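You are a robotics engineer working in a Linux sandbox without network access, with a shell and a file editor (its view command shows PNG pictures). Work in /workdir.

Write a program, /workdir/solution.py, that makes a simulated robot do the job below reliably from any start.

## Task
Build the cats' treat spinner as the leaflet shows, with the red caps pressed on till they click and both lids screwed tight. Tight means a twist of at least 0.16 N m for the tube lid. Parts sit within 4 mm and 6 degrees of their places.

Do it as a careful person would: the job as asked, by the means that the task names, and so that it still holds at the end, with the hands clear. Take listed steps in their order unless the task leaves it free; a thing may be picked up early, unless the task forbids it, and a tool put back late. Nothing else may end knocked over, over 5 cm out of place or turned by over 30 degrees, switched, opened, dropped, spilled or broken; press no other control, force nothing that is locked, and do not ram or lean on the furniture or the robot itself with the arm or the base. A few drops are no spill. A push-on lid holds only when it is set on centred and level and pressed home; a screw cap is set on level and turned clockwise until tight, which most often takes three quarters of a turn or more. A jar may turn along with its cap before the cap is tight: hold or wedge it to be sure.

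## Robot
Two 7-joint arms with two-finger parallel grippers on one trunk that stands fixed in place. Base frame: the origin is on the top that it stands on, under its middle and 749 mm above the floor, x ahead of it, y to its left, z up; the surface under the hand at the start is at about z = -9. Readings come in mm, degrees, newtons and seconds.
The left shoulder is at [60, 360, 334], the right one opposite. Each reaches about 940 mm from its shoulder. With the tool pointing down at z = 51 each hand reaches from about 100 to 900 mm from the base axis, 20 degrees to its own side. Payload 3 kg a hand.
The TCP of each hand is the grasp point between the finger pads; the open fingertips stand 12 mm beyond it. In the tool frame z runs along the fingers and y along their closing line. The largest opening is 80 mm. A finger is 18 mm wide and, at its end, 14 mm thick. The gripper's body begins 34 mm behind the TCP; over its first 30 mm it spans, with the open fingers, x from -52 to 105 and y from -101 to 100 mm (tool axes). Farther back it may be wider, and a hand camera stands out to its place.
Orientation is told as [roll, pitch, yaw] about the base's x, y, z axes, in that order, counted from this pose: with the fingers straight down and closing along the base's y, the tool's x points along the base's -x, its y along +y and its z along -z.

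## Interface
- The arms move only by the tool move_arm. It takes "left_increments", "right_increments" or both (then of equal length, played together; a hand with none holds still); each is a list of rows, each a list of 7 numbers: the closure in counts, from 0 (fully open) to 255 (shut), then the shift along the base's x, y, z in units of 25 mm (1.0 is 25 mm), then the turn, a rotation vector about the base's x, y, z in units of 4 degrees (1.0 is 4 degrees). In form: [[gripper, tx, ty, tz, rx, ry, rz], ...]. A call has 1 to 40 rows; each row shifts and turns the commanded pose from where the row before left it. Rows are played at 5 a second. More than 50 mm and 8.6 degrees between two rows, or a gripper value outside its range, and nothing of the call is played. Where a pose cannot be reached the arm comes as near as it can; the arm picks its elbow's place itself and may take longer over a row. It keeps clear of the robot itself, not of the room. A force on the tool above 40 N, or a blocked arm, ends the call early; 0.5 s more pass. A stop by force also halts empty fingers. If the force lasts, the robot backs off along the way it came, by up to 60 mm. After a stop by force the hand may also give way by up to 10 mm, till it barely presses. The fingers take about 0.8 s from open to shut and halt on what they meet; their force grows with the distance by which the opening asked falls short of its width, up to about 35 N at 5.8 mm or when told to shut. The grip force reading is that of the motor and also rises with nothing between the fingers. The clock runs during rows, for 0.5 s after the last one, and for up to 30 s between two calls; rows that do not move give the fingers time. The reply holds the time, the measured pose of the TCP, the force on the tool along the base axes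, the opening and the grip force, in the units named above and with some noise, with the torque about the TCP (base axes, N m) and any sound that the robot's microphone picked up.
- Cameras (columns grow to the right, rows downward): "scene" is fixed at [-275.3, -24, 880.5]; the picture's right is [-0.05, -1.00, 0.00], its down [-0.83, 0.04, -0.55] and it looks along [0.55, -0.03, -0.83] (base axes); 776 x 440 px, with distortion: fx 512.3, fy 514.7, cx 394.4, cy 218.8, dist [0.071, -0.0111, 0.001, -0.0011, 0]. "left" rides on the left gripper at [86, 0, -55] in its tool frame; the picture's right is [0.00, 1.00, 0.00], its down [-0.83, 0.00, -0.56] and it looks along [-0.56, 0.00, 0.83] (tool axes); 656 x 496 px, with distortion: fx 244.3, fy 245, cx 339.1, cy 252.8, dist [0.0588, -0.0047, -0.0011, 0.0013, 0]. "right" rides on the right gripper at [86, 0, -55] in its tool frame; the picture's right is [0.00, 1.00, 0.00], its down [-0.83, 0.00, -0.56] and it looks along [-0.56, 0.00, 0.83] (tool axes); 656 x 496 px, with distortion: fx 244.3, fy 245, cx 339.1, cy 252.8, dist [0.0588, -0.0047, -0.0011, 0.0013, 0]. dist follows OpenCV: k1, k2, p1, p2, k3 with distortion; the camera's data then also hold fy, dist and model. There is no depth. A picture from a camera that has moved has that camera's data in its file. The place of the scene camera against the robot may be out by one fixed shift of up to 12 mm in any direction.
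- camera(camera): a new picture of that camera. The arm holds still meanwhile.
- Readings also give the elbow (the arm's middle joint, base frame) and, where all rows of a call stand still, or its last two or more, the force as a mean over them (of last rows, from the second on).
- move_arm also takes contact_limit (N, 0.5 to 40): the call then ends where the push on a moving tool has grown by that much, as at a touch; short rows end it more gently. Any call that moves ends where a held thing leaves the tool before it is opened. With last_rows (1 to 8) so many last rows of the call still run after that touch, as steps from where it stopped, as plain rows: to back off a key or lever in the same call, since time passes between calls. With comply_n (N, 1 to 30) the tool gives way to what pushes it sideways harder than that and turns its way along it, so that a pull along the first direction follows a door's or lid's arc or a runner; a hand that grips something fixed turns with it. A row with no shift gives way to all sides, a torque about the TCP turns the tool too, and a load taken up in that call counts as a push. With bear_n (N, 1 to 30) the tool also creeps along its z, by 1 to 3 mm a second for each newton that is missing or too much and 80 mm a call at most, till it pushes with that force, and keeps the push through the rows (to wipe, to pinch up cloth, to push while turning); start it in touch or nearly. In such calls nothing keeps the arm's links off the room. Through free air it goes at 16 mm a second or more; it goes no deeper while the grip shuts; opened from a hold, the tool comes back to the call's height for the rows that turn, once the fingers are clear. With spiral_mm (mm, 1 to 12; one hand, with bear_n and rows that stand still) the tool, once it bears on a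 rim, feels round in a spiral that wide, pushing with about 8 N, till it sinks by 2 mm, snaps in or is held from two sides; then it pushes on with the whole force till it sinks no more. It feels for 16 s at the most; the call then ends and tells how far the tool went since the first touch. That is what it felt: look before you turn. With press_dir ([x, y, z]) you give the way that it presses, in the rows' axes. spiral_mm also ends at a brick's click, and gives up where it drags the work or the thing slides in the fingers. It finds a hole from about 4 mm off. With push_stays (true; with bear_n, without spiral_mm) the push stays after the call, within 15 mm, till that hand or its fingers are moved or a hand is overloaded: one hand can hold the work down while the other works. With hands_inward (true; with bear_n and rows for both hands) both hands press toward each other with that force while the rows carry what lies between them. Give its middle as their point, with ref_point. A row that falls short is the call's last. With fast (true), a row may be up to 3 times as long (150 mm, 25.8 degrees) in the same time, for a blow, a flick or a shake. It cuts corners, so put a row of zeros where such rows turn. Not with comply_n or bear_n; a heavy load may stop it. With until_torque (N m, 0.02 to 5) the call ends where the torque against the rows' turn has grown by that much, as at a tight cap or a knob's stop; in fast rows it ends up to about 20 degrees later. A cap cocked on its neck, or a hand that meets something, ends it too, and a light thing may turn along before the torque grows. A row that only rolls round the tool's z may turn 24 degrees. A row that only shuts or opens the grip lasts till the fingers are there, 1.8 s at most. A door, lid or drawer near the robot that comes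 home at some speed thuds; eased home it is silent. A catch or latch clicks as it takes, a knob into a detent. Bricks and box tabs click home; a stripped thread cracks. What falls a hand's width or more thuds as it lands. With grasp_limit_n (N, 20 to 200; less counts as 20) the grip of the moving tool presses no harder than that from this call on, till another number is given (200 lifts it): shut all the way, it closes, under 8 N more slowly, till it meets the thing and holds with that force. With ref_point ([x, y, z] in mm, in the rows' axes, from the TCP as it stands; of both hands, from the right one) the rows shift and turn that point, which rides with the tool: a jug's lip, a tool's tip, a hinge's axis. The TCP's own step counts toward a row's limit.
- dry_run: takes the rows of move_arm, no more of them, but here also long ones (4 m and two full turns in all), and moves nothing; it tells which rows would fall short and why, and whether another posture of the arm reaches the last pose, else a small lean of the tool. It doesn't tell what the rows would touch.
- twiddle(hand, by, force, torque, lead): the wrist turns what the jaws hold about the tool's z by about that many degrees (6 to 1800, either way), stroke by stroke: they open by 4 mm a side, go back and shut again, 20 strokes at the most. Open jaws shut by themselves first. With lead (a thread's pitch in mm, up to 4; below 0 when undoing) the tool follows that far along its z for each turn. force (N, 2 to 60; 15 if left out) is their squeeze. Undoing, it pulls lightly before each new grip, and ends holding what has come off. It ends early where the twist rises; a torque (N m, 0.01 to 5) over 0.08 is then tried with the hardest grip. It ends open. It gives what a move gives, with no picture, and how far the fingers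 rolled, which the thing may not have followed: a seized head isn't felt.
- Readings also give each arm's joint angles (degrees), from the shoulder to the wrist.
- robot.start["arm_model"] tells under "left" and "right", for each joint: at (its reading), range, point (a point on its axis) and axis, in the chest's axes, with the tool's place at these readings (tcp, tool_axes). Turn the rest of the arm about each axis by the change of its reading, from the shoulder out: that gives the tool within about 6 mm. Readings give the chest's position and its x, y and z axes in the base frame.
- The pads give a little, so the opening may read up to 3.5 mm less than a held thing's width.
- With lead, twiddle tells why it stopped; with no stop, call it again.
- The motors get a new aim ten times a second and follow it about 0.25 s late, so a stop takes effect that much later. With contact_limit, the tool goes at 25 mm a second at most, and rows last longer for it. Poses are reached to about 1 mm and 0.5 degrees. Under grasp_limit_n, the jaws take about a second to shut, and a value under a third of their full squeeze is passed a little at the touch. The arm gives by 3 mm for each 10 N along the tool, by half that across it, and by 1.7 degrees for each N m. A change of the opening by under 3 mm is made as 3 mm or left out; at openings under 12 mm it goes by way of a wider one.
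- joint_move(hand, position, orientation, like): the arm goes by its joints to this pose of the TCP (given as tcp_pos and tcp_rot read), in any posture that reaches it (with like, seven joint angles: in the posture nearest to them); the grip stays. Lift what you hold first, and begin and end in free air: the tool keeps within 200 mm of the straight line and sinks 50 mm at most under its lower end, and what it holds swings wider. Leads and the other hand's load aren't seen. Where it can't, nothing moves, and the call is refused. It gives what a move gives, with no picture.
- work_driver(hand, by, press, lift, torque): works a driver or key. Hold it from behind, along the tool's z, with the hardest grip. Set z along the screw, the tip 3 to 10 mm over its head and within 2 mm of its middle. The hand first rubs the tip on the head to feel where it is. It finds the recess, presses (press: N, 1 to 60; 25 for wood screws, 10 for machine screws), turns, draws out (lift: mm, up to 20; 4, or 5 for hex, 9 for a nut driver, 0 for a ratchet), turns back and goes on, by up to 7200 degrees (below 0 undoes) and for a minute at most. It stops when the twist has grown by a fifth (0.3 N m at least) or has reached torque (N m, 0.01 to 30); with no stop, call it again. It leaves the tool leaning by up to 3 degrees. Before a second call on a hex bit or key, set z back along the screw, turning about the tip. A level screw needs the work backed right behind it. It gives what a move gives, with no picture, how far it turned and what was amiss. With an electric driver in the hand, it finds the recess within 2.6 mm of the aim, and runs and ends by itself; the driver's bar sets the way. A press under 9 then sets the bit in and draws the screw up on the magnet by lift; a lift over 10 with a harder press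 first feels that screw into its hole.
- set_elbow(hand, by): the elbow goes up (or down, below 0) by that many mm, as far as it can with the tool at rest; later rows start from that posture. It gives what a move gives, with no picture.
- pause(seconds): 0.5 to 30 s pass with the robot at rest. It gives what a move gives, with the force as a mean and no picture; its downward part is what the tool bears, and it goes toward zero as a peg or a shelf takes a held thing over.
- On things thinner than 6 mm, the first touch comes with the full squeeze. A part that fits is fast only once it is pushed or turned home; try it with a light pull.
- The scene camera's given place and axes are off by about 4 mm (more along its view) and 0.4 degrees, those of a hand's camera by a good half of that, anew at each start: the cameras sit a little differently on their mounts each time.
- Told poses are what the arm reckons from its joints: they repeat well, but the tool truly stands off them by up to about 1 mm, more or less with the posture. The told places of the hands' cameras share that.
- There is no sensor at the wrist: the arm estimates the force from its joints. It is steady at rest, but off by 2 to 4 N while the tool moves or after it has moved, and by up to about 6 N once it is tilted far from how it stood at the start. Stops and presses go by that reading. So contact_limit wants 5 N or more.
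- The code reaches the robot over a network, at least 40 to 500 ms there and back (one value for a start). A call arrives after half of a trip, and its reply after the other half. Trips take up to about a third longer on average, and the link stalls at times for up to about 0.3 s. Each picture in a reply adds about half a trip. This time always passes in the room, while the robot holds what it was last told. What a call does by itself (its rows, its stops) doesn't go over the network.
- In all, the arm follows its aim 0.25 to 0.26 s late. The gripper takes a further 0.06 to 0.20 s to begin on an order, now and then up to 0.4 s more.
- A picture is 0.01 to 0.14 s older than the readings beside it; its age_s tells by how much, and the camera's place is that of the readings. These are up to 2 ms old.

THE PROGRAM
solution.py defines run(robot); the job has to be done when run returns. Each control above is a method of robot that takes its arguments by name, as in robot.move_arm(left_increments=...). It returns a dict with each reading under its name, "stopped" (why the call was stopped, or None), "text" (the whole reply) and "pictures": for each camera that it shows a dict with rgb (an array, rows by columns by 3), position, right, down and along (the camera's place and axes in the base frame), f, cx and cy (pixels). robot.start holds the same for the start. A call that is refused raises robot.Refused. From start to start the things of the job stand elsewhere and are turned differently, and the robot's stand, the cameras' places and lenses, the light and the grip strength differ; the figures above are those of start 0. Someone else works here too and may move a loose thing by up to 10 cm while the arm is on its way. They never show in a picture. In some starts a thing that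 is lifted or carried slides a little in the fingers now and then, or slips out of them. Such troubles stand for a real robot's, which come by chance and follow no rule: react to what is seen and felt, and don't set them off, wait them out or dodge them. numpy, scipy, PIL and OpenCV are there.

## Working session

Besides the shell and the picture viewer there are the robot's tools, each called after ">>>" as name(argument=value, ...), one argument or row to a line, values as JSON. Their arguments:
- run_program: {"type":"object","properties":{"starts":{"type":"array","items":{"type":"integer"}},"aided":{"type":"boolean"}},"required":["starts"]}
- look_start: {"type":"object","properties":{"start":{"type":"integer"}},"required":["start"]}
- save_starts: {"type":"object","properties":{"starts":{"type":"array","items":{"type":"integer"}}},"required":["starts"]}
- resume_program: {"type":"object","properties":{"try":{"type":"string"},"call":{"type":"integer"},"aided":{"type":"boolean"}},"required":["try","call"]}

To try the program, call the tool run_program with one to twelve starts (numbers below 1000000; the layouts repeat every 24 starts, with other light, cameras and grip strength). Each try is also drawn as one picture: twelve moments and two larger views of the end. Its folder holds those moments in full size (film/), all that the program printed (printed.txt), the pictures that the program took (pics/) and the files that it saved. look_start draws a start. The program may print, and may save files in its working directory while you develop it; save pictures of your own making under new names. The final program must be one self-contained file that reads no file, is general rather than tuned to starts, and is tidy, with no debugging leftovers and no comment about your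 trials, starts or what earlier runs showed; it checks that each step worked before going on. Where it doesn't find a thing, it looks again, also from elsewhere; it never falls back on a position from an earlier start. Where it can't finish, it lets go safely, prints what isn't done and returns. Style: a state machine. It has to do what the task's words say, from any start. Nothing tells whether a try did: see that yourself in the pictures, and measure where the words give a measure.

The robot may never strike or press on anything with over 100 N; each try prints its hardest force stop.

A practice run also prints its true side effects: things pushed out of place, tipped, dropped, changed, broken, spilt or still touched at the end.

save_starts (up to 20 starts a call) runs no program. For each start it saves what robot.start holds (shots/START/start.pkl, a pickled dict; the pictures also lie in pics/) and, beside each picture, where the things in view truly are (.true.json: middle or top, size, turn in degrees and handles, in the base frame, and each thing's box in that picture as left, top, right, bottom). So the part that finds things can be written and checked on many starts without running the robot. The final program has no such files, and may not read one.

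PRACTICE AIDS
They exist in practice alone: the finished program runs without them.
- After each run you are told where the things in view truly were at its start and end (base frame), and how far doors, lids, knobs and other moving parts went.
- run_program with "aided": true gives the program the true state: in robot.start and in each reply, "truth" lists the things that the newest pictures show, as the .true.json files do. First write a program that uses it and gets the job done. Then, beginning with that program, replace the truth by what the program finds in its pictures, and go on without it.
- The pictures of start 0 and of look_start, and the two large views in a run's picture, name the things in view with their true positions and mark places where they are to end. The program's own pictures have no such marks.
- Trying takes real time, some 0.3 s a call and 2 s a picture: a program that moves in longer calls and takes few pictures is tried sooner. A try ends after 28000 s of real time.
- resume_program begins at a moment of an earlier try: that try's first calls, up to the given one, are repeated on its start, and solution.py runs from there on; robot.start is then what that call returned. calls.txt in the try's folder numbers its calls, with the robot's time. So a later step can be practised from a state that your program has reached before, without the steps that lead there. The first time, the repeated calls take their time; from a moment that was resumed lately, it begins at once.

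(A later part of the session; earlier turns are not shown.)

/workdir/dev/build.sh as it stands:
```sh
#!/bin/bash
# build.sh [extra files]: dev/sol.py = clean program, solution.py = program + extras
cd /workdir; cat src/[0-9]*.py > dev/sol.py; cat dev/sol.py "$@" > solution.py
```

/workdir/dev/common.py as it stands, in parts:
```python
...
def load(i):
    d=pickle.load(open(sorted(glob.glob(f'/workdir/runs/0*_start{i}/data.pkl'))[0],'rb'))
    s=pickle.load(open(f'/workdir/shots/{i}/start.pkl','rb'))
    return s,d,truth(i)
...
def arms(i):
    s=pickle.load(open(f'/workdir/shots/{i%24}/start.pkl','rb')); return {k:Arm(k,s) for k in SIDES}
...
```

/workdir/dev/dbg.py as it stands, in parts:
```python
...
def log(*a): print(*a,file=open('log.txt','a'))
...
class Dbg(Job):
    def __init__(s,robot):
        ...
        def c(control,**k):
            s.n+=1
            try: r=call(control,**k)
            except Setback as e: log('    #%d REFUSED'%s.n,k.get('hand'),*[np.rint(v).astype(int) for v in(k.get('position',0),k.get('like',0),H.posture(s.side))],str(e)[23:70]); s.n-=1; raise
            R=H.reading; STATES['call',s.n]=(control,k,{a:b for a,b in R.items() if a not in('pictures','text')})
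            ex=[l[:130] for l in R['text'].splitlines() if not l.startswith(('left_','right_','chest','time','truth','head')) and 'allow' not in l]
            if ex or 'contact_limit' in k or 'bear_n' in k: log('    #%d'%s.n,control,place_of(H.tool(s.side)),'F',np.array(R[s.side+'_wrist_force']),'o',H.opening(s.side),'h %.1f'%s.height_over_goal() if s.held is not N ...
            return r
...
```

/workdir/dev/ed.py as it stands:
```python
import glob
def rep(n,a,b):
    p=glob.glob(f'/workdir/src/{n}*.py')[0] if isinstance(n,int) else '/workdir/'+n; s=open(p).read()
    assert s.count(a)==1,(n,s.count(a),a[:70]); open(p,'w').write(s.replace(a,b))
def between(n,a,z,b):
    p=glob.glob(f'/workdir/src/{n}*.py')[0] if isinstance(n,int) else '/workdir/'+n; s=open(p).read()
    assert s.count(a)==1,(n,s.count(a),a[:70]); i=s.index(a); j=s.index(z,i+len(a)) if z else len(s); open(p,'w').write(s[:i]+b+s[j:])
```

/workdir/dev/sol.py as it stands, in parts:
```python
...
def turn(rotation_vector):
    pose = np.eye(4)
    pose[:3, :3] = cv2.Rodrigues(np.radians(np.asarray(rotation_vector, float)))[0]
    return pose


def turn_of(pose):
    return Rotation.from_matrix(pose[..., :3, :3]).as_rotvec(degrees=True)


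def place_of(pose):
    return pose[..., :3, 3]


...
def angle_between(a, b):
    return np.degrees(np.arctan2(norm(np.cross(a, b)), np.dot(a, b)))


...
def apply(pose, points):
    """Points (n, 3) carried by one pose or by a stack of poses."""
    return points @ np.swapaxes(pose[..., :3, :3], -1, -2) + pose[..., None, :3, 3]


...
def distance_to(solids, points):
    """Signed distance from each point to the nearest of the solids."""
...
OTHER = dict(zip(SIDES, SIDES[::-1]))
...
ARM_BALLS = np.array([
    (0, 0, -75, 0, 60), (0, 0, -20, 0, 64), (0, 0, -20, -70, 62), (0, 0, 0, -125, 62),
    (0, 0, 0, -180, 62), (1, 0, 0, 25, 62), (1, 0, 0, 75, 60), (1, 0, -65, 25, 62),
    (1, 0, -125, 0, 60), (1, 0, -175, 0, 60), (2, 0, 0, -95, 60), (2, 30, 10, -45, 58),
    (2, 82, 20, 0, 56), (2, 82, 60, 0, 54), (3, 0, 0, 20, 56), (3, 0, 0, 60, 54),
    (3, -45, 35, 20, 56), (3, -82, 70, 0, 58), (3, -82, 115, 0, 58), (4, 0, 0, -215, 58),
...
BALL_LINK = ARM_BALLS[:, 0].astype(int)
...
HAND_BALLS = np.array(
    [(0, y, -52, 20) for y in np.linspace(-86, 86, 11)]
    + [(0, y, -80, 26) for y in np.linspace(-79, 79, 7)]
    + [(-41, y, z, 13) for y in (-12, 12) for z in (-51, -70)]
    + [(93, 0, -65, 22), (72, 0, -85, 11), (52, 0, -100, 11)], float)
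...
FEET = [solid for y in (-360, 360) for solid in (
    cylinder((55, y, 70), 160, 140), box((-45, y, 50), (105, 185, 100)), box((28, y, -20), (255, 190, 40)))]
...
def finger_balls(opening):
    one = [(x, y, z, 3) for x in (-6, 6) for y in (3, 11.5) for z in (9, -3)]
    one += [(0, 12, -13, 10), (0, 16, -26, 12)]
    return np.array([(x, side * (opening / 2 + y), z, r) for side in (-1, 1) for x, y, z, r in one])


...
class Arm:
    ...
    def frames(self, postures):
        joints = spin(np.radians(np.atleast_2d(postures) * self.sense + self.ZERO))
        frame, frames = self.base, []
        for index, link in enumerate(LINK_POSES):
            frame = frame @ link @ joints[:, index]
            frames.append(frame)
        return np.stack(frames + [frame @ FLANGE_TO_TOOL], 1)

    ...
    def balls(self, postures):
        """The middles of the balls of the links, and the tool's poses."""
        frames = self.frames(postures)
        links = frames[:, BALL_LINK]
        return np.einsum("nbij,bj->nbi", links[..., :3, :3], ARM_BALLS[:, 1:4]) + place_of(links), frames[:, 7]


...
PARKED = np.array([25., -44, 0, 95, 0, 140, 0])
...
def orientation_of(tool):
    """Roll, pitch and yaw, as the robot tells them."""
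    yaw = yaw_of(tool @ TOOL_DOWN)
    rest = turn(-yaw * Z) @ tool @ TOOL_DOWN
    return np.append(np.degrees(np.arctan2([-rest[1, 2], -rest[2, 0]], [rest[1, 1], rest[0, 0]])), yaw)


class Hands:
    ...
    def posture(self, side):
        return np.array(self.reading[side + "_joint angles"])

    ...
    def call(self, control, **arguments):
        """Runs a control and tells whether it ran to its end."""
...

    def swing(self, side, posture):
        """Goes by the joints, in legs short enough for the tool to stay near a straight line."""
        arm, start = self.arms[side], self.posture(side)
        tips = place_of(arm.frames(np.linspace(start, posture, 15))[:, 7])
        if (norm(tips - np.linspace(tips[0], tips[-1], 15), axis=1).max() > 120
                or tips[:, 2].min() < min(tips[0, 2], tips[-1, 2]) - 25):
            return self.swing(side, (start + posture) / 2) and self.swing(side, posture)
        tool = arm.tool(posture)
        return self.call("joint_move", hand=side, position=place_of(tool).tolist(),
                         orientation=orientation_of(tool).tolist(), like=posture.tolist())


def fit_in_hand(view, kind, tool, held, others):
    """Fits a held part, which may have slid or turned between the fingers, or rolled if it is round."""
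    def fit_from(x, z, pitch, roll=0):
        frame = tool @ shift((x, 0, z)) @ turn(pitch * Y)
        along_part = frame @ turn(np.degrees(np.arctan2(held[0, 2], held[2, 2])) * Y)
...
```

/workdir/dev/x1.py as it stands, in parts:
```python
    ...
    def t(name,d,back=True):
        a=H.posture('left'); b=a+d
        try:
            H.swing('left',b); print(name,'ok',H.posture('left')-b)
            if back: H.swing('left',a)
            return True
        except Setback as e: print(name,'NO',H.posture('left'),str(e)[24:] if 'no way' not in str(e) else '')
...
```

```bash
cd /workdir/dev && cat > t44.py <<'E'
from common import *
A=arms(4)['left']; np.set_printoptions(precision=0)
a=np.array([0,-26,43,148,-118,-25,-17.]); D=np.array([13,10,-18,5,58,32,4.])
def f(n,a,b):
    a,b=np.array(a,float),np.array(b,float)
    Q=np.linspace(a,b,21); T=A.frames(Q)[:,7]; g=T[:,2,:3]; tips=place_of(T); ga=[angle_between(x,g[0]) for x in g]; tilt=np.array([angle_between(t[:3,2],-Z) for t in T])
    print('%-9s'%n,'dist %3.0f dev %3.0f'%(norm(tips[0]-tips[-1]),norm(tips-np.linspace(tips[0],tips[-1],21),axis=1).max()),'z',tips[::5,2],'g',np.array(ga[5::5]),'tilt',tilt[::5],'turn',turn_of(T[-1]@inv(T[0])))
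f('NO all',a,a+D);f('NO half',a,a+D/2);f('NO .75',a,a+.75*D);f('NO back',a+D,a)
f('NO 297',[23,7,34,151,-151,-23,-108],[38,-5,28,145,-141,-12,-93]);f('NO 304',[45,-14,0,155,-110,-6,-35],[56,5,10,146,-10,43,-17]);f('NO 300',[31,-9,16,136,-150,-33,-60],[49,-1,4,138,-78,-7,-113])
f('ok j5',a,a+D*(0,0,0,0,1,0,0));f('ok j6',a,a+D*(0,0,0,0,0,1,0));f('ok j6+',a,a+(0,0,0,0,0,70,0));f('ok 1-4',a,a+D*(1,1,1,1,0,0,0))
for i in range(4): f('ok step',a+D*i/4,a+D*(i+1)/4)
f('ok 298',[22,-1,31,139,-153,-25,-98],[17,-4,27,141,-138,-25,-75]);f('ok 303',[43,-13,0,142,-144,-21,-30],[45,-14,0,155,-109,-5,-35])
E
python t44.py
```

```text
NO all    dist 148 dev  42 z [287. 301. 307. 301. 281.] g [11. 20. 26. 29.] tilt [37. 44. 47. 45. 40.] turn [-26.  16.  70.]
NO half   dist  81 dev  11 z [287. 294. 301. 305. 307.] g [ 6. 11. 16. 20.] tilt [37. 41. 44. 46. 47.] turn [-19.   6.  33.]
NO .75    dist 116 dev  24 z [287. 298. 305. 307. 301.] g [ 9. 16. 21. 26.] tilt [37. 42. 46. 47. 45.] turn [-24.  11.  51.]
NO back   dist 148 dev  42 z [281. 301. 307. 301. 287.] g [ 8. 16. 22. 29.] tilt [40. 45. 47. 44. 37.] turn [ 26. -16. -70.]
NO 297    dist 146 dev  11 z [126. 138. 154. 176. 202.] g [ 5. 11. 16. 22.] tilt [15. 16. 19. 24. 30.] turn [-18. -12.  17.]
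NO 304    dist 120 dev  75 z [238. 229. 202. 162. 124.] g [ 8. 14. 20. 28.] tilt [37. 36. 29. 18. 15.] turn [ 13.  30. 102.]
NO 300    dist 163 dev  37 z [283. 291. 301. 306. 300.] g [10. 16. 19. 18.] tilt [27. 36. 42. 46. 45.] turn [-18.  -5.  17.]
ok j5     dist 162 dev  21 z [287. 312. 342. 375. 409.] g [12. 23. 35. 46.] tilt [37. 43. 49. 55. 61.] turn [-42.  21.  34.]
ok j6     dist 124 dev   9 z [287. 288. 292. 301. 312.] g [ 7. 14. 20. 27.] tilt [37. 42. 47. 53. 59.] turn [ -0. -27.  17.]
ok j6+    dist 258 dev  41 z [287. 294. 318. 357. 407.] g [15. 30. 44. 59.] tilt [37. 48. 62. 76. 91.] turn [ -0. -60.  36.]
ok 1-4    dist  53 dev   4 z [287. 280. 271. 259. 247.] g [ 4.  7. 11. 15.] tilt [37. 36. 35. 33. 32.] turn [-2. 14.  5.]
ok step   dist  43 dev   3 z [287. 291. 294. 298. 301.] g [ 3.  6.  9. 11.] tilt [37. 39. 41. 42. 44.] turn [-11.   3.  16.]
ok step   dist  41 dev   3 z [301. 303. 305. 307. 307.] g [2. 5. 7. 9.] tilt [44. 45. 46. 46. 47.] turn [-8.  4. 17.]
ok step   dist  43 dev   3 z [307. 307. 306. 304. 301.] g [2. 4. 6. 8.] tilt [47. 47. 46. 46. 45.] turn [-6.  6. 18.]
ok step   dist  48 dev   3 z [301. 297. 293. 287. 281.] g [2. 4. 6. 8.] tilt [45. 44. 43. 42. 40.] turn [-4.  7. 18.]
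ok 298    dist  42 dev   2 z [208. 213. 218. 223. 229.] g [ 4.  8. 13. 17.] tilt [22. 23. 24. 26. 27.] turn [-8. 16. 41.]
ok 303    dist  50 dev  11 z [283. 273. 263. 251. 238.] g [ 4.  8. 10. 12.] tilt [36. 37. 38. 38. 38.] turn [-8.  9. 28.]
```

```bash
cd /workdir/dev && cat > e.py <<'E'
from ed import *
between(60,'    def swing(self',None,
'''    def swing(self, side, posture):
        """Goes by the joints, in legs that keep the tool near a straight line and that the robot accepts."""
        arm, start = self.arms[side], self.posture(side)
        tool, tips = arm.tool(posture), place_of(arm.frames(np.linspace(start, posture, 15))[:, 7])
        if (norm(tips - np.linspace(tips[0], tips[-1], 15), axis=1).max() < 120
                and tips[:, 2].min() > min(tips[0, 2], tips[-1, 2]) - 25):
            try:
                return self.call("joint_move", hand=side, position=place_of(tool).tolist(),
                                 orientation=orientation_of(tool).tolist(), like=posture.tolist())
            except OutOfReach:
                if np.abs(posture - start).max() < 10:
                    raise
        return self.swing(side, (start + posture) / 2) and self.swing(side, posture)


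''')
rep('dev/dbg.py',"except Setback as e: log('    #%d REFUSED'%s.n,","except Setback as e: np.abs(k.get('like',999)-H.posture(k.get('hand','left'))).max()//10 in range(1,50) or log('    #%d REFUSED'%s.n,")
E
python e.py && ./build.sh dev/dbg.py
```

```text
(no output)
```

>>> run_program(
  starts=[100,101,102,103,104,105],
  aided=true,
)

```text
start 100: the program ran to its end; ended at 1009 s after 494 calls; force stops 0; side effects: none; picture: runs/033_start100/film.png
truly, at the start (base frame, mm): spinner board middle [381.0, -165.0, 11.0], turned -50.0 degrees; slotted upright middle [150.0, 192.0, 2.0], turned 35.0 degrees; slotted upright middle [213.0, 101.0, 2.0], turned 46.0 degrees; slotted upright middle [234.0, -48.0, 2.0], turned 60.0 degrees; treat tube middle [405.0, -381.0, 42.0], turned -50.0 degrees; treat tube middle [672.0, -389.0, 42.0], turned -41.0 degrees; end cap middle [128.0, -95.0, 3.0], turned 34.0 degrees; end cap middle [392.0, 13.0, 3.0], turned 30.0 degrees; end cap middle [2.0, 112.0, 3.0], turned 43.0 degrees; tube lid middle [222.0, -180.0, 2.0], turned -118.0 degrees; tube lid middle [457.0, -479.0, 2.0], turned -40.0 degrees; leaflet middle [672.0, -104.0, 127.0], turned -61.0 degrees
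truly, at the end (base frame, mm): spinner board middle [381.0, -165.0, 11.0], turned -50.0 degrees; slotted upright middle [432.0, -224.0, 69.0], turned 130.0 degrees; slotted upright middle [331.0, -105.0, 69.0], turned 130.0 degrees; slotted upright middle [381.0, -165.0, 69.0], turned 130.0 degrees; treat tube middle [406.0, -194.0, 100.0], turned 130.0 degrees; treat tube middle [356.0, -135.0, 100.0], turned 130.0 degrees; end cap middle [432.0, -224.0, 136.0], turned -50.0 degrees; end cap middle [381.0, -165.0, 136.0], turned -50.0 degrees; end cap middle [331.0, -105.0, 136.0], turned 130.0 degrees; tube lid middle [356.0, -135.0, 143.0], turned 11.0 degrees; tube lid middle [406.0, -194.0, 143.0], turned -49.0 degrees

start 101: the program ran to its end; ended at 808 s after 352 calls; force stops 0; side effects: none; picture: runs/033_start101/film.png
truly, at the start (base frame, mm): spinner board middle [349.0, -229.0, 13.0], turned 22.0 degrees; slotted upright middle [128.0, 154.0, 4.0], turned 14.0 degrees; slotted upright middle [188.0, 87.0, 4.0], turned 35.0 degrees; slotted upright middle [151.0, -56.0, 4.0], turned 56.0 degrees; treat tube middle [597.0, -324.0, 44.0], turned -162.0 degrees; treat tube middle [520.0, -419.0, 44.0], turned -84.0 degrees; end cap middle [518.0, 98.0, 5.0], turned 14.0 degrees; end cap middle [353.0, 63.0, 5.0], turned 33.0 degrees; end cap middle [344.0, 207.0, 5.0], turned -9.0 degrees; tube lid middle [304.0, -69.0, 5.0], turned -156.0 degrees; tube lid middle [451.0, -499.0, 5.0], turned -147.0 degrees; leaflet middle [702.0, -153.0, 129.0], turned -53.0 degrees
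truly, at the end (base frame, mm): spinner board middle [349.0, -229.0, 13.0], turned 21.0 degrees; slotted upright middle [421.0, -201.0, 71.0], turned -159.0 degrees; slotted upright middle [276.0, -257.0, 71.0], turned -159.0 degrees; slotted upright middle [349.0, -229.0, 71.0], turned -159.0 degrees; treat tube middle [385.0, -215.0, 102.0], turned -158.0 degrees; treat tube middle [312.0, -244.0, 102.0], turned 21.0 degrees; end cap middle [349.0, -229.0, 138.0], turned -159.0 degrees; end cap middle [276.0, -257.0, 138.0], turned 21.0 degrees; end cap middle [421.0, -201.0, 138.0], turned -159.0 degrees; tube lid middle [312.0, -244.0, 146.0], turned -38.0 degrees; tube lid middle [385.0, -215.0, 146.0], turned 81.0 degrees

start 102: the program ran to its end; ended at 1289 s after 670 calls; force stops 0; side effects: none; picture: runs/033_start102/film.png
truly, at the start (base frame, mm): spinner board middle [319.0, -141.0, 10.0], turned 124.0 degrees; slotted upright middle [64.0, 153.0, 1.0], turned 33.0 degrees; slotted upright middle [197.0, 134.0, 1.0], turned 10.0 degrees; slotted upright middle [264.0, 46.0, 1.0], turned 39.0 degrees; treat tube middle [500.0, -257.0, 41.0], turned 20.0 degrees; treat tube middle [526.0, -379.0, 41.0], turned 147.0 degrees; end cap middle [441.0, 38.0, 2.0], turned 162.0 degrees; end cap middle [137.0, 250.0, 2.0], turned -119.0 degrees; end cap middle [346.0, 195.0, 2.0], turned -179.0 degrees; tube lid middle [642.0, -356.0, 2.0], turned 90.0 degrees; leaflet middle [778.0, -231.0, 126.0], turned -57.0 degrees
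truly, at the end (base frame, mm): spinner board middle [318.0, -142.0, 10.0], turned 123.0 degrees; slotted upright middle [361.0, -207.0, 68.0], turned 123.0 degrees; slotted upright middle [318.0, -142.0, 68.0], turned 123.0 degrees; slotted upright middle [276.0, -76.0, 68.0], turned 123.0 degrees; treat tube middle [340.0, -174.0, 99.0], turned 123.0 degrees; treat tube middle [297.0, -109.0, 99.0], turned -57.0 degrees; end cap middle [361.0, -207.0, 135.0], turned -57.0 degrees; end cap middle [276.0, -76.0, 135.0], turned -57.0 degrees; end cap middle [318.0, -142.0, 135.0], turned -57.0 degrees; tube lid middle [297.0, -109.0, 143.0], turned 33.0 degrees; tube lid middle [340.0, -174.0, 143.0], turned 4.0 degrees

start 103: the program ran to its end; ended at 1035 s after 470 calls; force stops 0; side effects: none; picture: runs/033_start103/film.png
truly, at the start (base frame, mm): spinner board middle [266.0, -203.0, 8.0], turned -152.0 degrees; slotted upright middle [99.0, 150.0, 0.0], turned 60.0 degrees; slotted upright middle [225.0, 94.0, 0.0], turned 34.0 degrees; slotted upright middle [134.0, -96.0, 0.0], turned 59.0 degrees; treat tube middle [412.0, -436.0, 39.0], turned -25.0 degrees; treat tube middle [530.0, -336.0, 39.0], turned -147.0 degrees; end cap middle [422.0, -80.0, 0.0], turned 34.0 degrees; end cap middle [409.0, 103.0, 0.0], turned -148.0 degrees; end cap middle [381.0, 220.0, 0.0], turned -114.0 degrees; tube lid middle [497.0, -167.0, 0.0], turned -157.0 degrees; tube lid middle [473.0, -538.0, 0.0], turned -103.0 degrees; leaflet middle [774.0, -219.0, 124.0], turned -56.0 degrees
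truly, at the end (base frame, mm): spinner board middle [267.0, -203.0, 8.0], turned -152.0 degrees; slotted upright middle [335.0, -167.0, 66.0], turned -152.0 degrees; slotted upright middle [266.0, -203.0, 66.0], turned -152.0 degrees; slotted upright middle [197.0, -240.0, 66.0], turned -152.0 degrees; treat tube middle [232.0, -222.0, 97.0], turned 28.0 degrees; treat tube middle [301.0, -185.0, 97.0], turned -152.0 degrees; end cap middle [335.0, -167.0, 133.0], turned 28.0 degrees; end cap middle [266.0, -203.0, 133.0], turned -152.0 degrees; end cap middle [197.0, -240.0, 133.0], turned -152.0 degrees; tube lid middle [301.0, -185.0, 141.0], turned 20.0 degrees; tube lid middle [232.0, -222.0, 141.0], turned 59.0 degrees

start 104: the program ran to its end; ended at 861 s after 413 calls; force stops 0; side effects: none; picture: runs/033_start104/film.png
truly, at the start (base frame, mm): spinner board middle [341.0, -103.0, 7.0], turned 122.0 degrees; slotted upright middle [119.0, 170.0, -2.0], turned -2.0 degrees; slotted upright middle [134.0, 48.0, -2.0], turned 32.0 degrees; slotted upright middle [190.0, -1.0, -2.0], turned 34.0 degrees; treat tube middle [419.0, -326.0, 38.0], turned -29.0 degrees; treat tube middle [423.0, -554.0, 38.0], turned 37.0 degrees; end cap middle [568.0, -19.0, -1.0], turned 86.0 degrees; end cap middle [450.0, 192.0, -1.0], turned -65.0 degrees; end cap middle [339.0, 128.0, -1.0], turned 137.0 degrees; tube lid middle [130.0, -126.0, -2.0], turned -58.0 degrees; tube lid middle [302.0, -313.0, -2.0], turned -63.0 degrees; leaflet middle [709.0, -260.0, 123.0], turned -65.0 degrees
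truly, at the end (base frame, mm): spinner board middle [341.0, -103.0, 7.0], turned 122.0 degrees; slotted upright middle [341.0, -103.0, 65.0], turned 122.0 degrees; slotted upright middle [299.0, -37.0, 65.0], turned 122.0 degrees; slotted upright middle [382.0, -169.0, 65.0], turned 123.0 degrees; treat tube middle [362.0, -136.0, 96.0], turned -58.0 degrees; treat tube middle [320.0, -71.0, 96.0], turned 123.0 degrees; end cap middle [341.0, -103.0, 132.0], turned -58.0 degrees; end cap middle [382.0, -169.0, 132.0], turned -57.0 degrees; end cap middle [299.0, -38.0, 132.0], turned 123.0 degrees; tube lid middle [362.0, -136.0, 139.0], turned 152.0 degrees; tube lid middle [320.0, -71.0, 139.0], turned -147.0 degrees

start 105: the program ran to its end; ended at 867 s after 412 calls; force stops 0; side effects: none; picture: runs/033_start105/film.png
truly, at the start (base frame, mm): spinner board middle [169.0, -149.0, 12.0], turned -155.0 degrees; slotted upright middle [141.0, 231.0, 3.0], turned 30.0 degrees; slotted upright middle [353.0, 219.0, 3.0], turned 10.0 degrees; slotted upright middle [351.0, 78.0, 3.0], turned 31.0 degrees; treat tube middle [425.0, -275.0, 43.0], turned -161.0 degrees; treat tube middle [429.0, -467.0, 43.0], turned 70.0 degrees; end cap middle [266.0, 364.0, 4.0], turned 56.0 degrees; end cap middle [452.0, 8.0, 4.0], turned 9.0 degrees; end cap middle [433.0, -68.0, 4.0], turned 128.0 degrees; tube lid middle [405.0, -177.0, 4.0], turned -122.0 degrees; tube lid middle [293.0, -347.0, 4.0], turned 104.0 degrees; leaflet middle [687.0, -305.0, 128.0], turned -79.0 degrees
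truly, at the end (base frame, mm): spinner board middle [169.0, -149.0, 12.0], turned -155.0 degrees; slotted upright middle [240.0, -116.0, 70.0], turned -155.0 degrees; slotted upright middle [169.0, -149.0, 70.0], turned -155.0 degrees; slotted upright middle [98.0, -181.0, 70.0], turned -155.0 degrees; treat tube middle [204.0, -132.0, 101.0], turned 25.0 degrees; treat tube middle [133.0, -165.0, 101.0], turned -156.0 degrees; end cap middle [98.0, -181.0, 137.0], turned 25.0 degrees; end cap middle [169.0, -149.0, 137.0], turned -155.0 degrees; end cap middle [240.0, -116.0, 137.0], turned -155.0 degrees; tube lid middle [204.0, -133.0, 145.0], turned -96.0 degrees; tube lid middle [133.0, -165.0, 145.0], turned -65.0 degrees
```

```bash
cd /workdir; dev/S 033 170
```

```text
== 033_start100: 10 checks, #493 1009s FINISH (3)  
 #265 joint_move [256.2 -30.4 189.3] F [-0.6 -1. -1.2] o 0.0 h 49.0 ['heard: thud', 'stopped (left hand): the held thing left the tool; the commanded pose is now the meas
#265 470s CARRY (3) SETBACK the left arm was stopped on its way
 #315 NOTE fallen cap spot [277. -38. 13.] 6 views ([277.5, -37.2, 4.4]), 90, [165., -4., 11.])) err[-0.5 -0.2 -0.6] tilt90 ['0.86/657']
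 #360 NOTE fallen cap spot [240. -0. 7.] 6 views ([239.7, 4.8, 1.6]), 0, [221., -2., 8.])) err[-0.3 -0.2 -1.4] tilt0 ['0.91/540']
FINAL fitted 10 setbacks 1 moves 13
FINAL truth u 1.1/0/0 u 0.3/0/0 u 0.0/0/0 t 0.9/0/0 t 0.1/1/0 c 1.1/0/0 c 0.0/0/0 c 0.3/0/0 l 0.2/1/0 l 0.9/0/0
== 033_start101: 10 checks, #352 808s FINISH (2)  
FINAL fitted 10 setbacks 0 moves 10
FINAL truth u 0.8/0/0 u 0.2/0/0 u 0.0/0/0 t 0.4/0/1 t 1.2/0/0 c 0.0/0/0 c 0.2/0/0 c 0.8/0/0 l 1.4/0/0 l 0.9/0/0
== 033_start102: 10 checks, #629 1289s FINISH (4)  
 #63 mv [237.9 141.1 124.4] F [0.8 0. 1. ] o 21.4 h 49.8 ['heard: thud', 'the held thing left the tool; the commanded pose is now the measured one']
#63 122s GRASP (6) SETBACK a move ended early: the held thing left the tool; the commanded pose is now the measured one
 #94 REFUSED left [214 141 221] [-71 77 118 170 -61 82 -50] [-67 72 117 168 -57 82 -50] it found no way there; nothing moved
 #95 REFUSED left [210 140 220] [-65 84 115 168 -63 91 -46] [-66 78 116 168 -60 86 -48] it found no way there; nothing moved
 #95 REFUSED left [214 141 221] [-71 77 118 170 -61 82 -50] [-66 78 116 168 -60 86 -48] it found no way there; nothing moved
 #95 REFUSED left [211 141 220] [-64 87 114 168 -65 93 -46] [-66 78 116 168 -60 86 -48] it found no way there; nothing moved
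 #112 REFUSED left [173 69 152] [-50 62 97 164 -64 61 -153] [-49 62 97 163 -59 58 -151] it found no way there; nothing moved
 #112 REFUSED left [181 70 150] [-52 54 100 165 -63 55 -157] [-49 62 97 163 -59 58 -151] it found no way there; nothing moved
 #116 REFUSED left [208 87 145] [-62 40 108 167 -59 45 -154] [-62 36 110 168 -56 42 -162] it found no way there; nothing moved
 #116 REFUSED left [207 87 148] [-62 41 109 167 -59 46 -154] [-62 36 110 168 -56 42 -162] it found no way there; nothing moved
 #126 NOTE fallen upright spot [197. 131. 16.] 6 views ([192. , 131.8, 0.8]), 90, [298., -46., 8.])) err[0. 0.8 -0.2] tilt90 ['0.86/1088']
 #140 joint_move [280.8 62.1 175.3] F [2.2 -0.5 -0.6] o 0.0 h 89.5 ['heard: thud', 'stopped (left hand): the held thing left the tool; the commanded pose is now the measu
#140 262s CARRY (2) SETBACK the left arm was stopped on its way
 #174 REFUSED left [270 120 140] [-64 62 97 164 -75 65 8] [-58 54 97 162 -75 68 10] it found no way there; nothing moved
 #181 REFUSED left [214 68 148] [-53 55 98 163 -69 56 67] [-49 48 99 161 -62 47 57] it found no way there; nothing moved
 #197 NOTE fallen upright spot [270. 70. 15.] 6 views ([261.7, 74.7, 0.8]), 90, [212., -72., 8.])) err[-0.3 0.7 -0.2] tilt90 ['0.89/1087']
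 #393 REFUSED left [345 196 124] [-79 59 92 162 -77 61 -100] [-83 59 91 161 -74 54 -104] it found no way there; nothing moved
 #393 REFUSED left [355 194 131] [-82 51 93 162 -71 50 -104] [-83 59 91 161 -74 54 -104] it found no way there; nothing moved
 #394 REFUSED left [348 195 126] [-80 74 90 161 -84 73 -99] [-81 69 91 161 -81 67 -100] it found no way there; nothing moved
 #487 NOTE fallen cap spot [440. 60. 17.] 6 views ([438.9, 59.6, 1.8]), 0, [102., -211., 8.])) err[-0.1 0.6 -0.2] tilt0 ['0.88/540']
 #575 REFUSED left [261 -430 125] [91 64 -31 57 46 58 -64] [83 56 -23 59 37 62 -58] it found no way there; nothing moved
 #575 REFUSED left [261 -430 125] [82 61 -14 58 28 54 -58] [83 56 -23 59 37 62 -58] it found no way there; nothing moved
FINAL fitted 10 setbacks 2 moves 16
FINAL truth u 0.7/0/0 u 0.0/0/0 u 0.8/0/0 t 1.0/0/0 t 0.4/0/0 c 0.7/0/0 c 0.8/0/0 c 0.0/0/0 l 0.9/0/0 l 1.3/0/0
== 033_start103: 10 checks, #467 1035s FINISH (3)  
 #96 mv [279.6 140.5 28.5] F [-2. -0.7 -0.1] o 8.6 h 21.4 ['the held thing left the tool; the commanded pose is now the measured one']
#96 192s LAY_DOWN (3) SETBACK the upright is not held as it should be
 #126 REFUSED left [327 164 140] [-75 59 96 162 -74 62 -65] [-73 50 96 159 -73 65 -67] it found no way there; nothing moved
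 #152 NOTE fallen upright spot [284. 139. 15.] 6 views ([281.9, 143.1, -0.6]), 90, [174., 300., 8.])) err[-1.1 0.1 -0.6] tilt90 ['0.89/1082']
FINAL fitted 10 setbacks 1 moves 13
FINAL truth u 1.1/0/0 u 1.0/0/0 u 1.2/0/0 t 0.9/0/0 t 0.5/0/0 c 1.1/0/0 c 1.0/0/0 c 1.2/0/0 l 1.0/0/0 l 1.2/0/0
== 033_start104: 10 checks, #413 861s FINISH (2)  
 #169 mv [422. -554.6 118.9] F [-0.8 0.1 -0.7] o 15.5 h -5.9 ['the held thing left the tool; the commanded pose is now the measured one']
#169 296s GRASP (5) SETBACK a move ended early: the held thing left the tool; the commanded pose is now the measured one
 #201 NOTE fallen tube spot [424. -567. 16.] 2 views ([421.4, -554.1, 38.2]), 0, [-425., 174., 48.])) err[0.4 -1.1 0.2] tilt0 ['0.72/584']
FINAL fitted 10 setbacks 1 moves 12
FINAL truth u 0.0/0/0 u 0.7/0/0 u 0.4/0/1 t 0.3/0/0 t 1.1/0/1 c 0.0/0/0 c 0.4/0/1 c 1.3/0/1 l 0.4/0/0 l 1.1/0/0
== 033_start105: 10 checks, #412 867s FINISH (3)  
FINAL fitted 10 setbacks 0 moves 14
FINAL truth u 0.3/0/0 u 0.0/0/0 u 1.0/0/0 t 0.6/1/0 t 0.8/0/-1 c 1.0/0/0 c 0.0/0/0 c 0.3/0/0 l 1.0/1/0 l 1.1/0/0
```

```bash
cd /workdir/dev && cat > t45.py <<'E'
from common import *
import re
AA=arms(4); r=ARM_BALLS[:,4]; np.set_printoptions(precision=0)
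def feat(s,q):
    A=AA[s]; L,T=A.balls(q); L=L[0]; HB=np.vstack([HAND_BALLS,finger_balls(80)]); H=apply(T[0],HB[:,:3]); o=AA[OTHER[s]].balls(PARKED)[0][0]
    d=norm(L[:,None]-L,axis=2)-r[:,None]-r; g=lambda a,b:d[BALL_LINK==a][:,BALL_LINK==b].min(); dh=norm(H[:,None]-L,axis=2)-HB[:,3:]-r
    return np.array([g(0,3),g(0,4),g(0,5),g(0,6),dh[:,BALL_LINK==0].min(),g(1,4),g(1,5),g(1,6),dh[:,BALL_LINK==1].min(),dh[:,BALL_LINK==2].min(),(distance_to(FEET,L)-r)[BALL_LINK>1].min(),(distance_to(FEET,H)-HB[:,3]).min(),(norm(L[:,None]-o,axis=2)-r[:,None]-r).min()])
OK=[];NO=[]
for d in sorted(glob.glob('/workdir/runs/0[23]*')):
    try: S=pickle.load(open(d+'/states.pkl','rb'))
    except: continue
    OK+=[feat(v[1]['hand'],np.array(v[2][v[1]['hand']+'_joint angles'])) for k,v in S.items() if isinstance(k,tuple) and k[0]=='call' and v[0]=='joint_move']
    if '/033' in d:
      for l in open(d+'/log.txt'):
        if 'REFUSED' in l: p,b,a=[np.array(y.split(),float) for y in re.findall(r'\[([^\]]*)\]',l)]; print(feat(l.split()[2],b),b)
print('0-3 0-4 0-5 0-6 0-h 1-4 1-5 1-6 1-h 2-h feet hfeet other'); print(np.sort(OK,0)[[0,3,10,30]])
E
python t45.py
```

```text
[131.  88.  59.  52.  53.  75. 139. 127. 126. 281. 210. 151. 365.] [-71.  77. 118. 170. -61.  82. -50.]
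[134.  97.  67.  50.  47.  80. 151. 131. 128. 271. 199. 154. 362.] [-65.  84. 115. 168. -63.  91. -46.]
[131.  88.  59.  52.  53.  75. 139. 127. 126. 281. 210. 151. 365.] [-71.  77. 118. 170. -61.  82. -50.]
[134.  96.  67.  49.  47.  80. 151. 131. 129. 268. 190. 153. 362.] [-64.  87. 114. 168. -65.  93. -46.]
[139. 104.  80. 149. 162.  90. 176. 237. 239. 379. 229. 190. 299.] [ -50.   62.   97.  164.  -64.   61. -153.]
[137. 101.  75. 148. 165.  88. 170. 234. 241. 386. 227. 190. 299.] [ -52.   54.  100.  165.  -63.   55. -157.]
[134.  97.  68. 148. 169.  83. 158. 227. 240. 392. 221. 189. 315.] [ -62.   40.  108.  167.  -59.   45. -154.]
[135.  97.  69. 148. 168.  83. 158. 227. 238. 391. 224. 190. 312.] [ -62.   41.  109.  167.  -59.   46. -154.]
[139. 104.  79. 144. 140.  90. 176. 216. 224. 334. 208. 169. 363.] [-64.  62.  97. 164. -75.  65.   8.]
[142. 107.  85. 156. 140.  93. 181. 244. 209. 366. 233. 161. 259.] [-53.  55.  98. 163. -69.  56.  67.]
[144. 110.  90. 156. 172.  95. 187. 248. 259. 356. 222. 201. 473.] [ -79.   59.   92.  162.  -77.   61. -100.]
[144. 110.  90. 162. 178.  95. 187. 252. 265. 370. 225. 210. 491.] [ -82.   51.   93.  162.  -71.   50. -104.]
[146. 113.  95. 160. 177.  98. 193. 251. 265. 345. 226. 206. 485.] [-80.  74.  90. 161. -84.  73. -99.]
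[209. 392. 586. 655. 659. 233. 441. 525. 543. 400. 104.  47.  52.] [ 91.  64. -31.  57.  46.  58. -64.]
[208. 389. 581. 654. 656. 233. 441. 529. 547. 405. 100.  46.  56.] [ 82.  61. -14.  58.  28.  54. -58.]
[144. 110.  90. 118. 135.  95. 187. 208. 219. 338. 199. 166. 439.] [-75.  59.  96. 162. -74.  62. -65.]
0-3 0-4 0-5 0-6 0-h 1-4 1-5 1-6 1-h 2-h feet hfeet other
[[125.  33.  42.  48.  51.  67.  62. 125. 120. 187. 104.  46.  48.]
 [133.  66.  50.  55.  58.  72. 110. 135. 128. 195. 108.  49.  56.]
 [136.  79.  66.  86.  72.  76. 139. 160. 137. 195. 131.  58.  63.]
 [146. 101.  86. 132. 102.  86. 153. 199. 154. 195. 148.  81.  81.]]
```

```bash
cd /workdir/dev && cat > t45.py <<'E'
from common import *
import re
AA=arms(4); r=ARM_BALLS[:,4]; np.set_printoptions(precision=0)
def feat(s,q,W):
    A=AA[s]; L,T=A.balls(q); L=L[0]; F=A.frames(q)[0]
    return np.array([*place_of(F[3]),*place_of(F[5]),(L[:,1]+r).max(),W[1]-(L@turn(W[0]*Z)[:3,0]+r).max()])
OK=[]
for d in sorted(glob.glob('/workdir/runs/0[23]*')):
    try: S=pickle.load(open(d+'/states.pkl','rb')); W=S[max(k for k in S if isinstance(k,int))]['wall']; W[0]
    except: continue
    OK+=[np.r_[feat('left',np.array(v[2]['left_joint angles']),W),v[2]['left_joint angles']] for k,v in S.items() if isinstance(k,tuple) and k[0]=='call' and v[0]=='joint_move' and v[1]['hand']=='left']
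    if '/033' in d:
      for l in list(open(d+'/log.txt'))[::]:
        if 'REFUSED' in l: p,b,a=[np.array(y.split(),float) for y in re.findall(r'\[([^\]]*)\]',l)]; print(d[-3:],W[0],feat(l.split()[2],b,W),b[:4])
OK=np.array(OK); print(OK[np.argsort(-OK[:,6])[:14],:12]); print(np.sort(OK[:,7])[:5])
E
python t45.py
```

```text
102 30 [226. 619. 443. 229. 227. 429. 676.  98.] [-71.  77. 118. 170.]
102 30 [259. 610. 402. 237. 219. 432. 669.  83.] [-65.  84. 115. 168.]
102 30 [226. 619. 443. 229. 227. 429. 676.  98.] [-71.  77. 118. 170.]
102 30 [265. 609. 384. 239. 220. 430. 671.  81.] [-64.  87. 114. 168.]
102 30 [299. 517. 491. 236. 157. 348. 588.  85.] [-50.  62.  97. 164.]
102 30 [276. 505. 531. 230. 159. 351. 580. 104.] [-52.  54. 100. 165.]
102 30 [215. 485. 592. 230. 174. 353. 569. 155.] [-62.  40. 108. 167.]
102 30 [217. 488. 590. 227. 172. 357. 571. 153.] [-62.  41. 109. 167.]
102 30 [254. 571. 491. 280. 206. 348. 647.  99.] [-64.  62.  97. 164.]
102 30 [277. 512. 525. 250. 162. 350. 589. 101.] [-53.  55.  98. 163.]
102 30 [192. 609. 499. 329. 282. 330. 693. 105.] [-79.  59.  92. 162.]
102 30 [175. 589. 536. 333. 294. 330. 680. 112.] [-82.  51.  93. 162.]
102 30 [194. 645. 421. 338. 291. 328. 715.  84.] [-80.  74.  90. 161.]
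102 30 [  97.   44.  409.  233. -313.  317.  424.  329.] [ 91.  64. -31.  57.]
102 30 [ 124.   51.  417.  243. -308.  310.  430.  324.] [ 82.  61. -14.  58.]
103 31 [208. 596. 504. 319. 254. 347. 678.  82.] [-75.  59.  96. 162.]
[[  24.  670.  429.  269.  364.  455.  743.   92. -109.   81.  123.  169.]
 [  39.  659.  463.  281.  350.  469.  735.   89. -107.   75.  126.  166.]
 [ 123.  650.  471.  302.  356.  282.  731.  254.  -94.   62.   81.  168.]
 [ 151.  644.  466.  363.  336.  346.  723.  202.  -88.   66.   93.  158.]
 [ 133.  644.  478.  304.  291.  453.  715.  136.  -90.   70.  119.  162.]
 [ 162.  630.  486.  354.  327.  327.  713.   80.  -86.   61.   90.  159.]
 [ 189.  638.  447.  337.  294.  329.  713.   91.  -81.   69.   91.  161.]
 [ 202.  639.  426.  334.  282.  329.  710.   83.  -78.   73.   90.  161.]
 [ 168.  633.  477.  296.  272.  389.  707.  272.  -84.   68.  107.  166.]
 [ 169.  621.  497.  303.  281.  354.  702.  259.  -84.   62.  100.  166.]
 [ 175.  617.  499.  342.  304.  329.  701.   98.  -83.   59.   91.  161.]
 [ 212.  625.  449.  270.  237.  427.  686.   80.  -74.   75.  114.  166.]
 [ 189.  616.  489.  273.  237.  431.  685.   90.  -78.   68.  117.  165.]
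 [ 190.  606.  505.  260.  226.  431.  675.   92.  -77.   65.  119.  166.]]
[48. 50. 51. 52. 57.]
```

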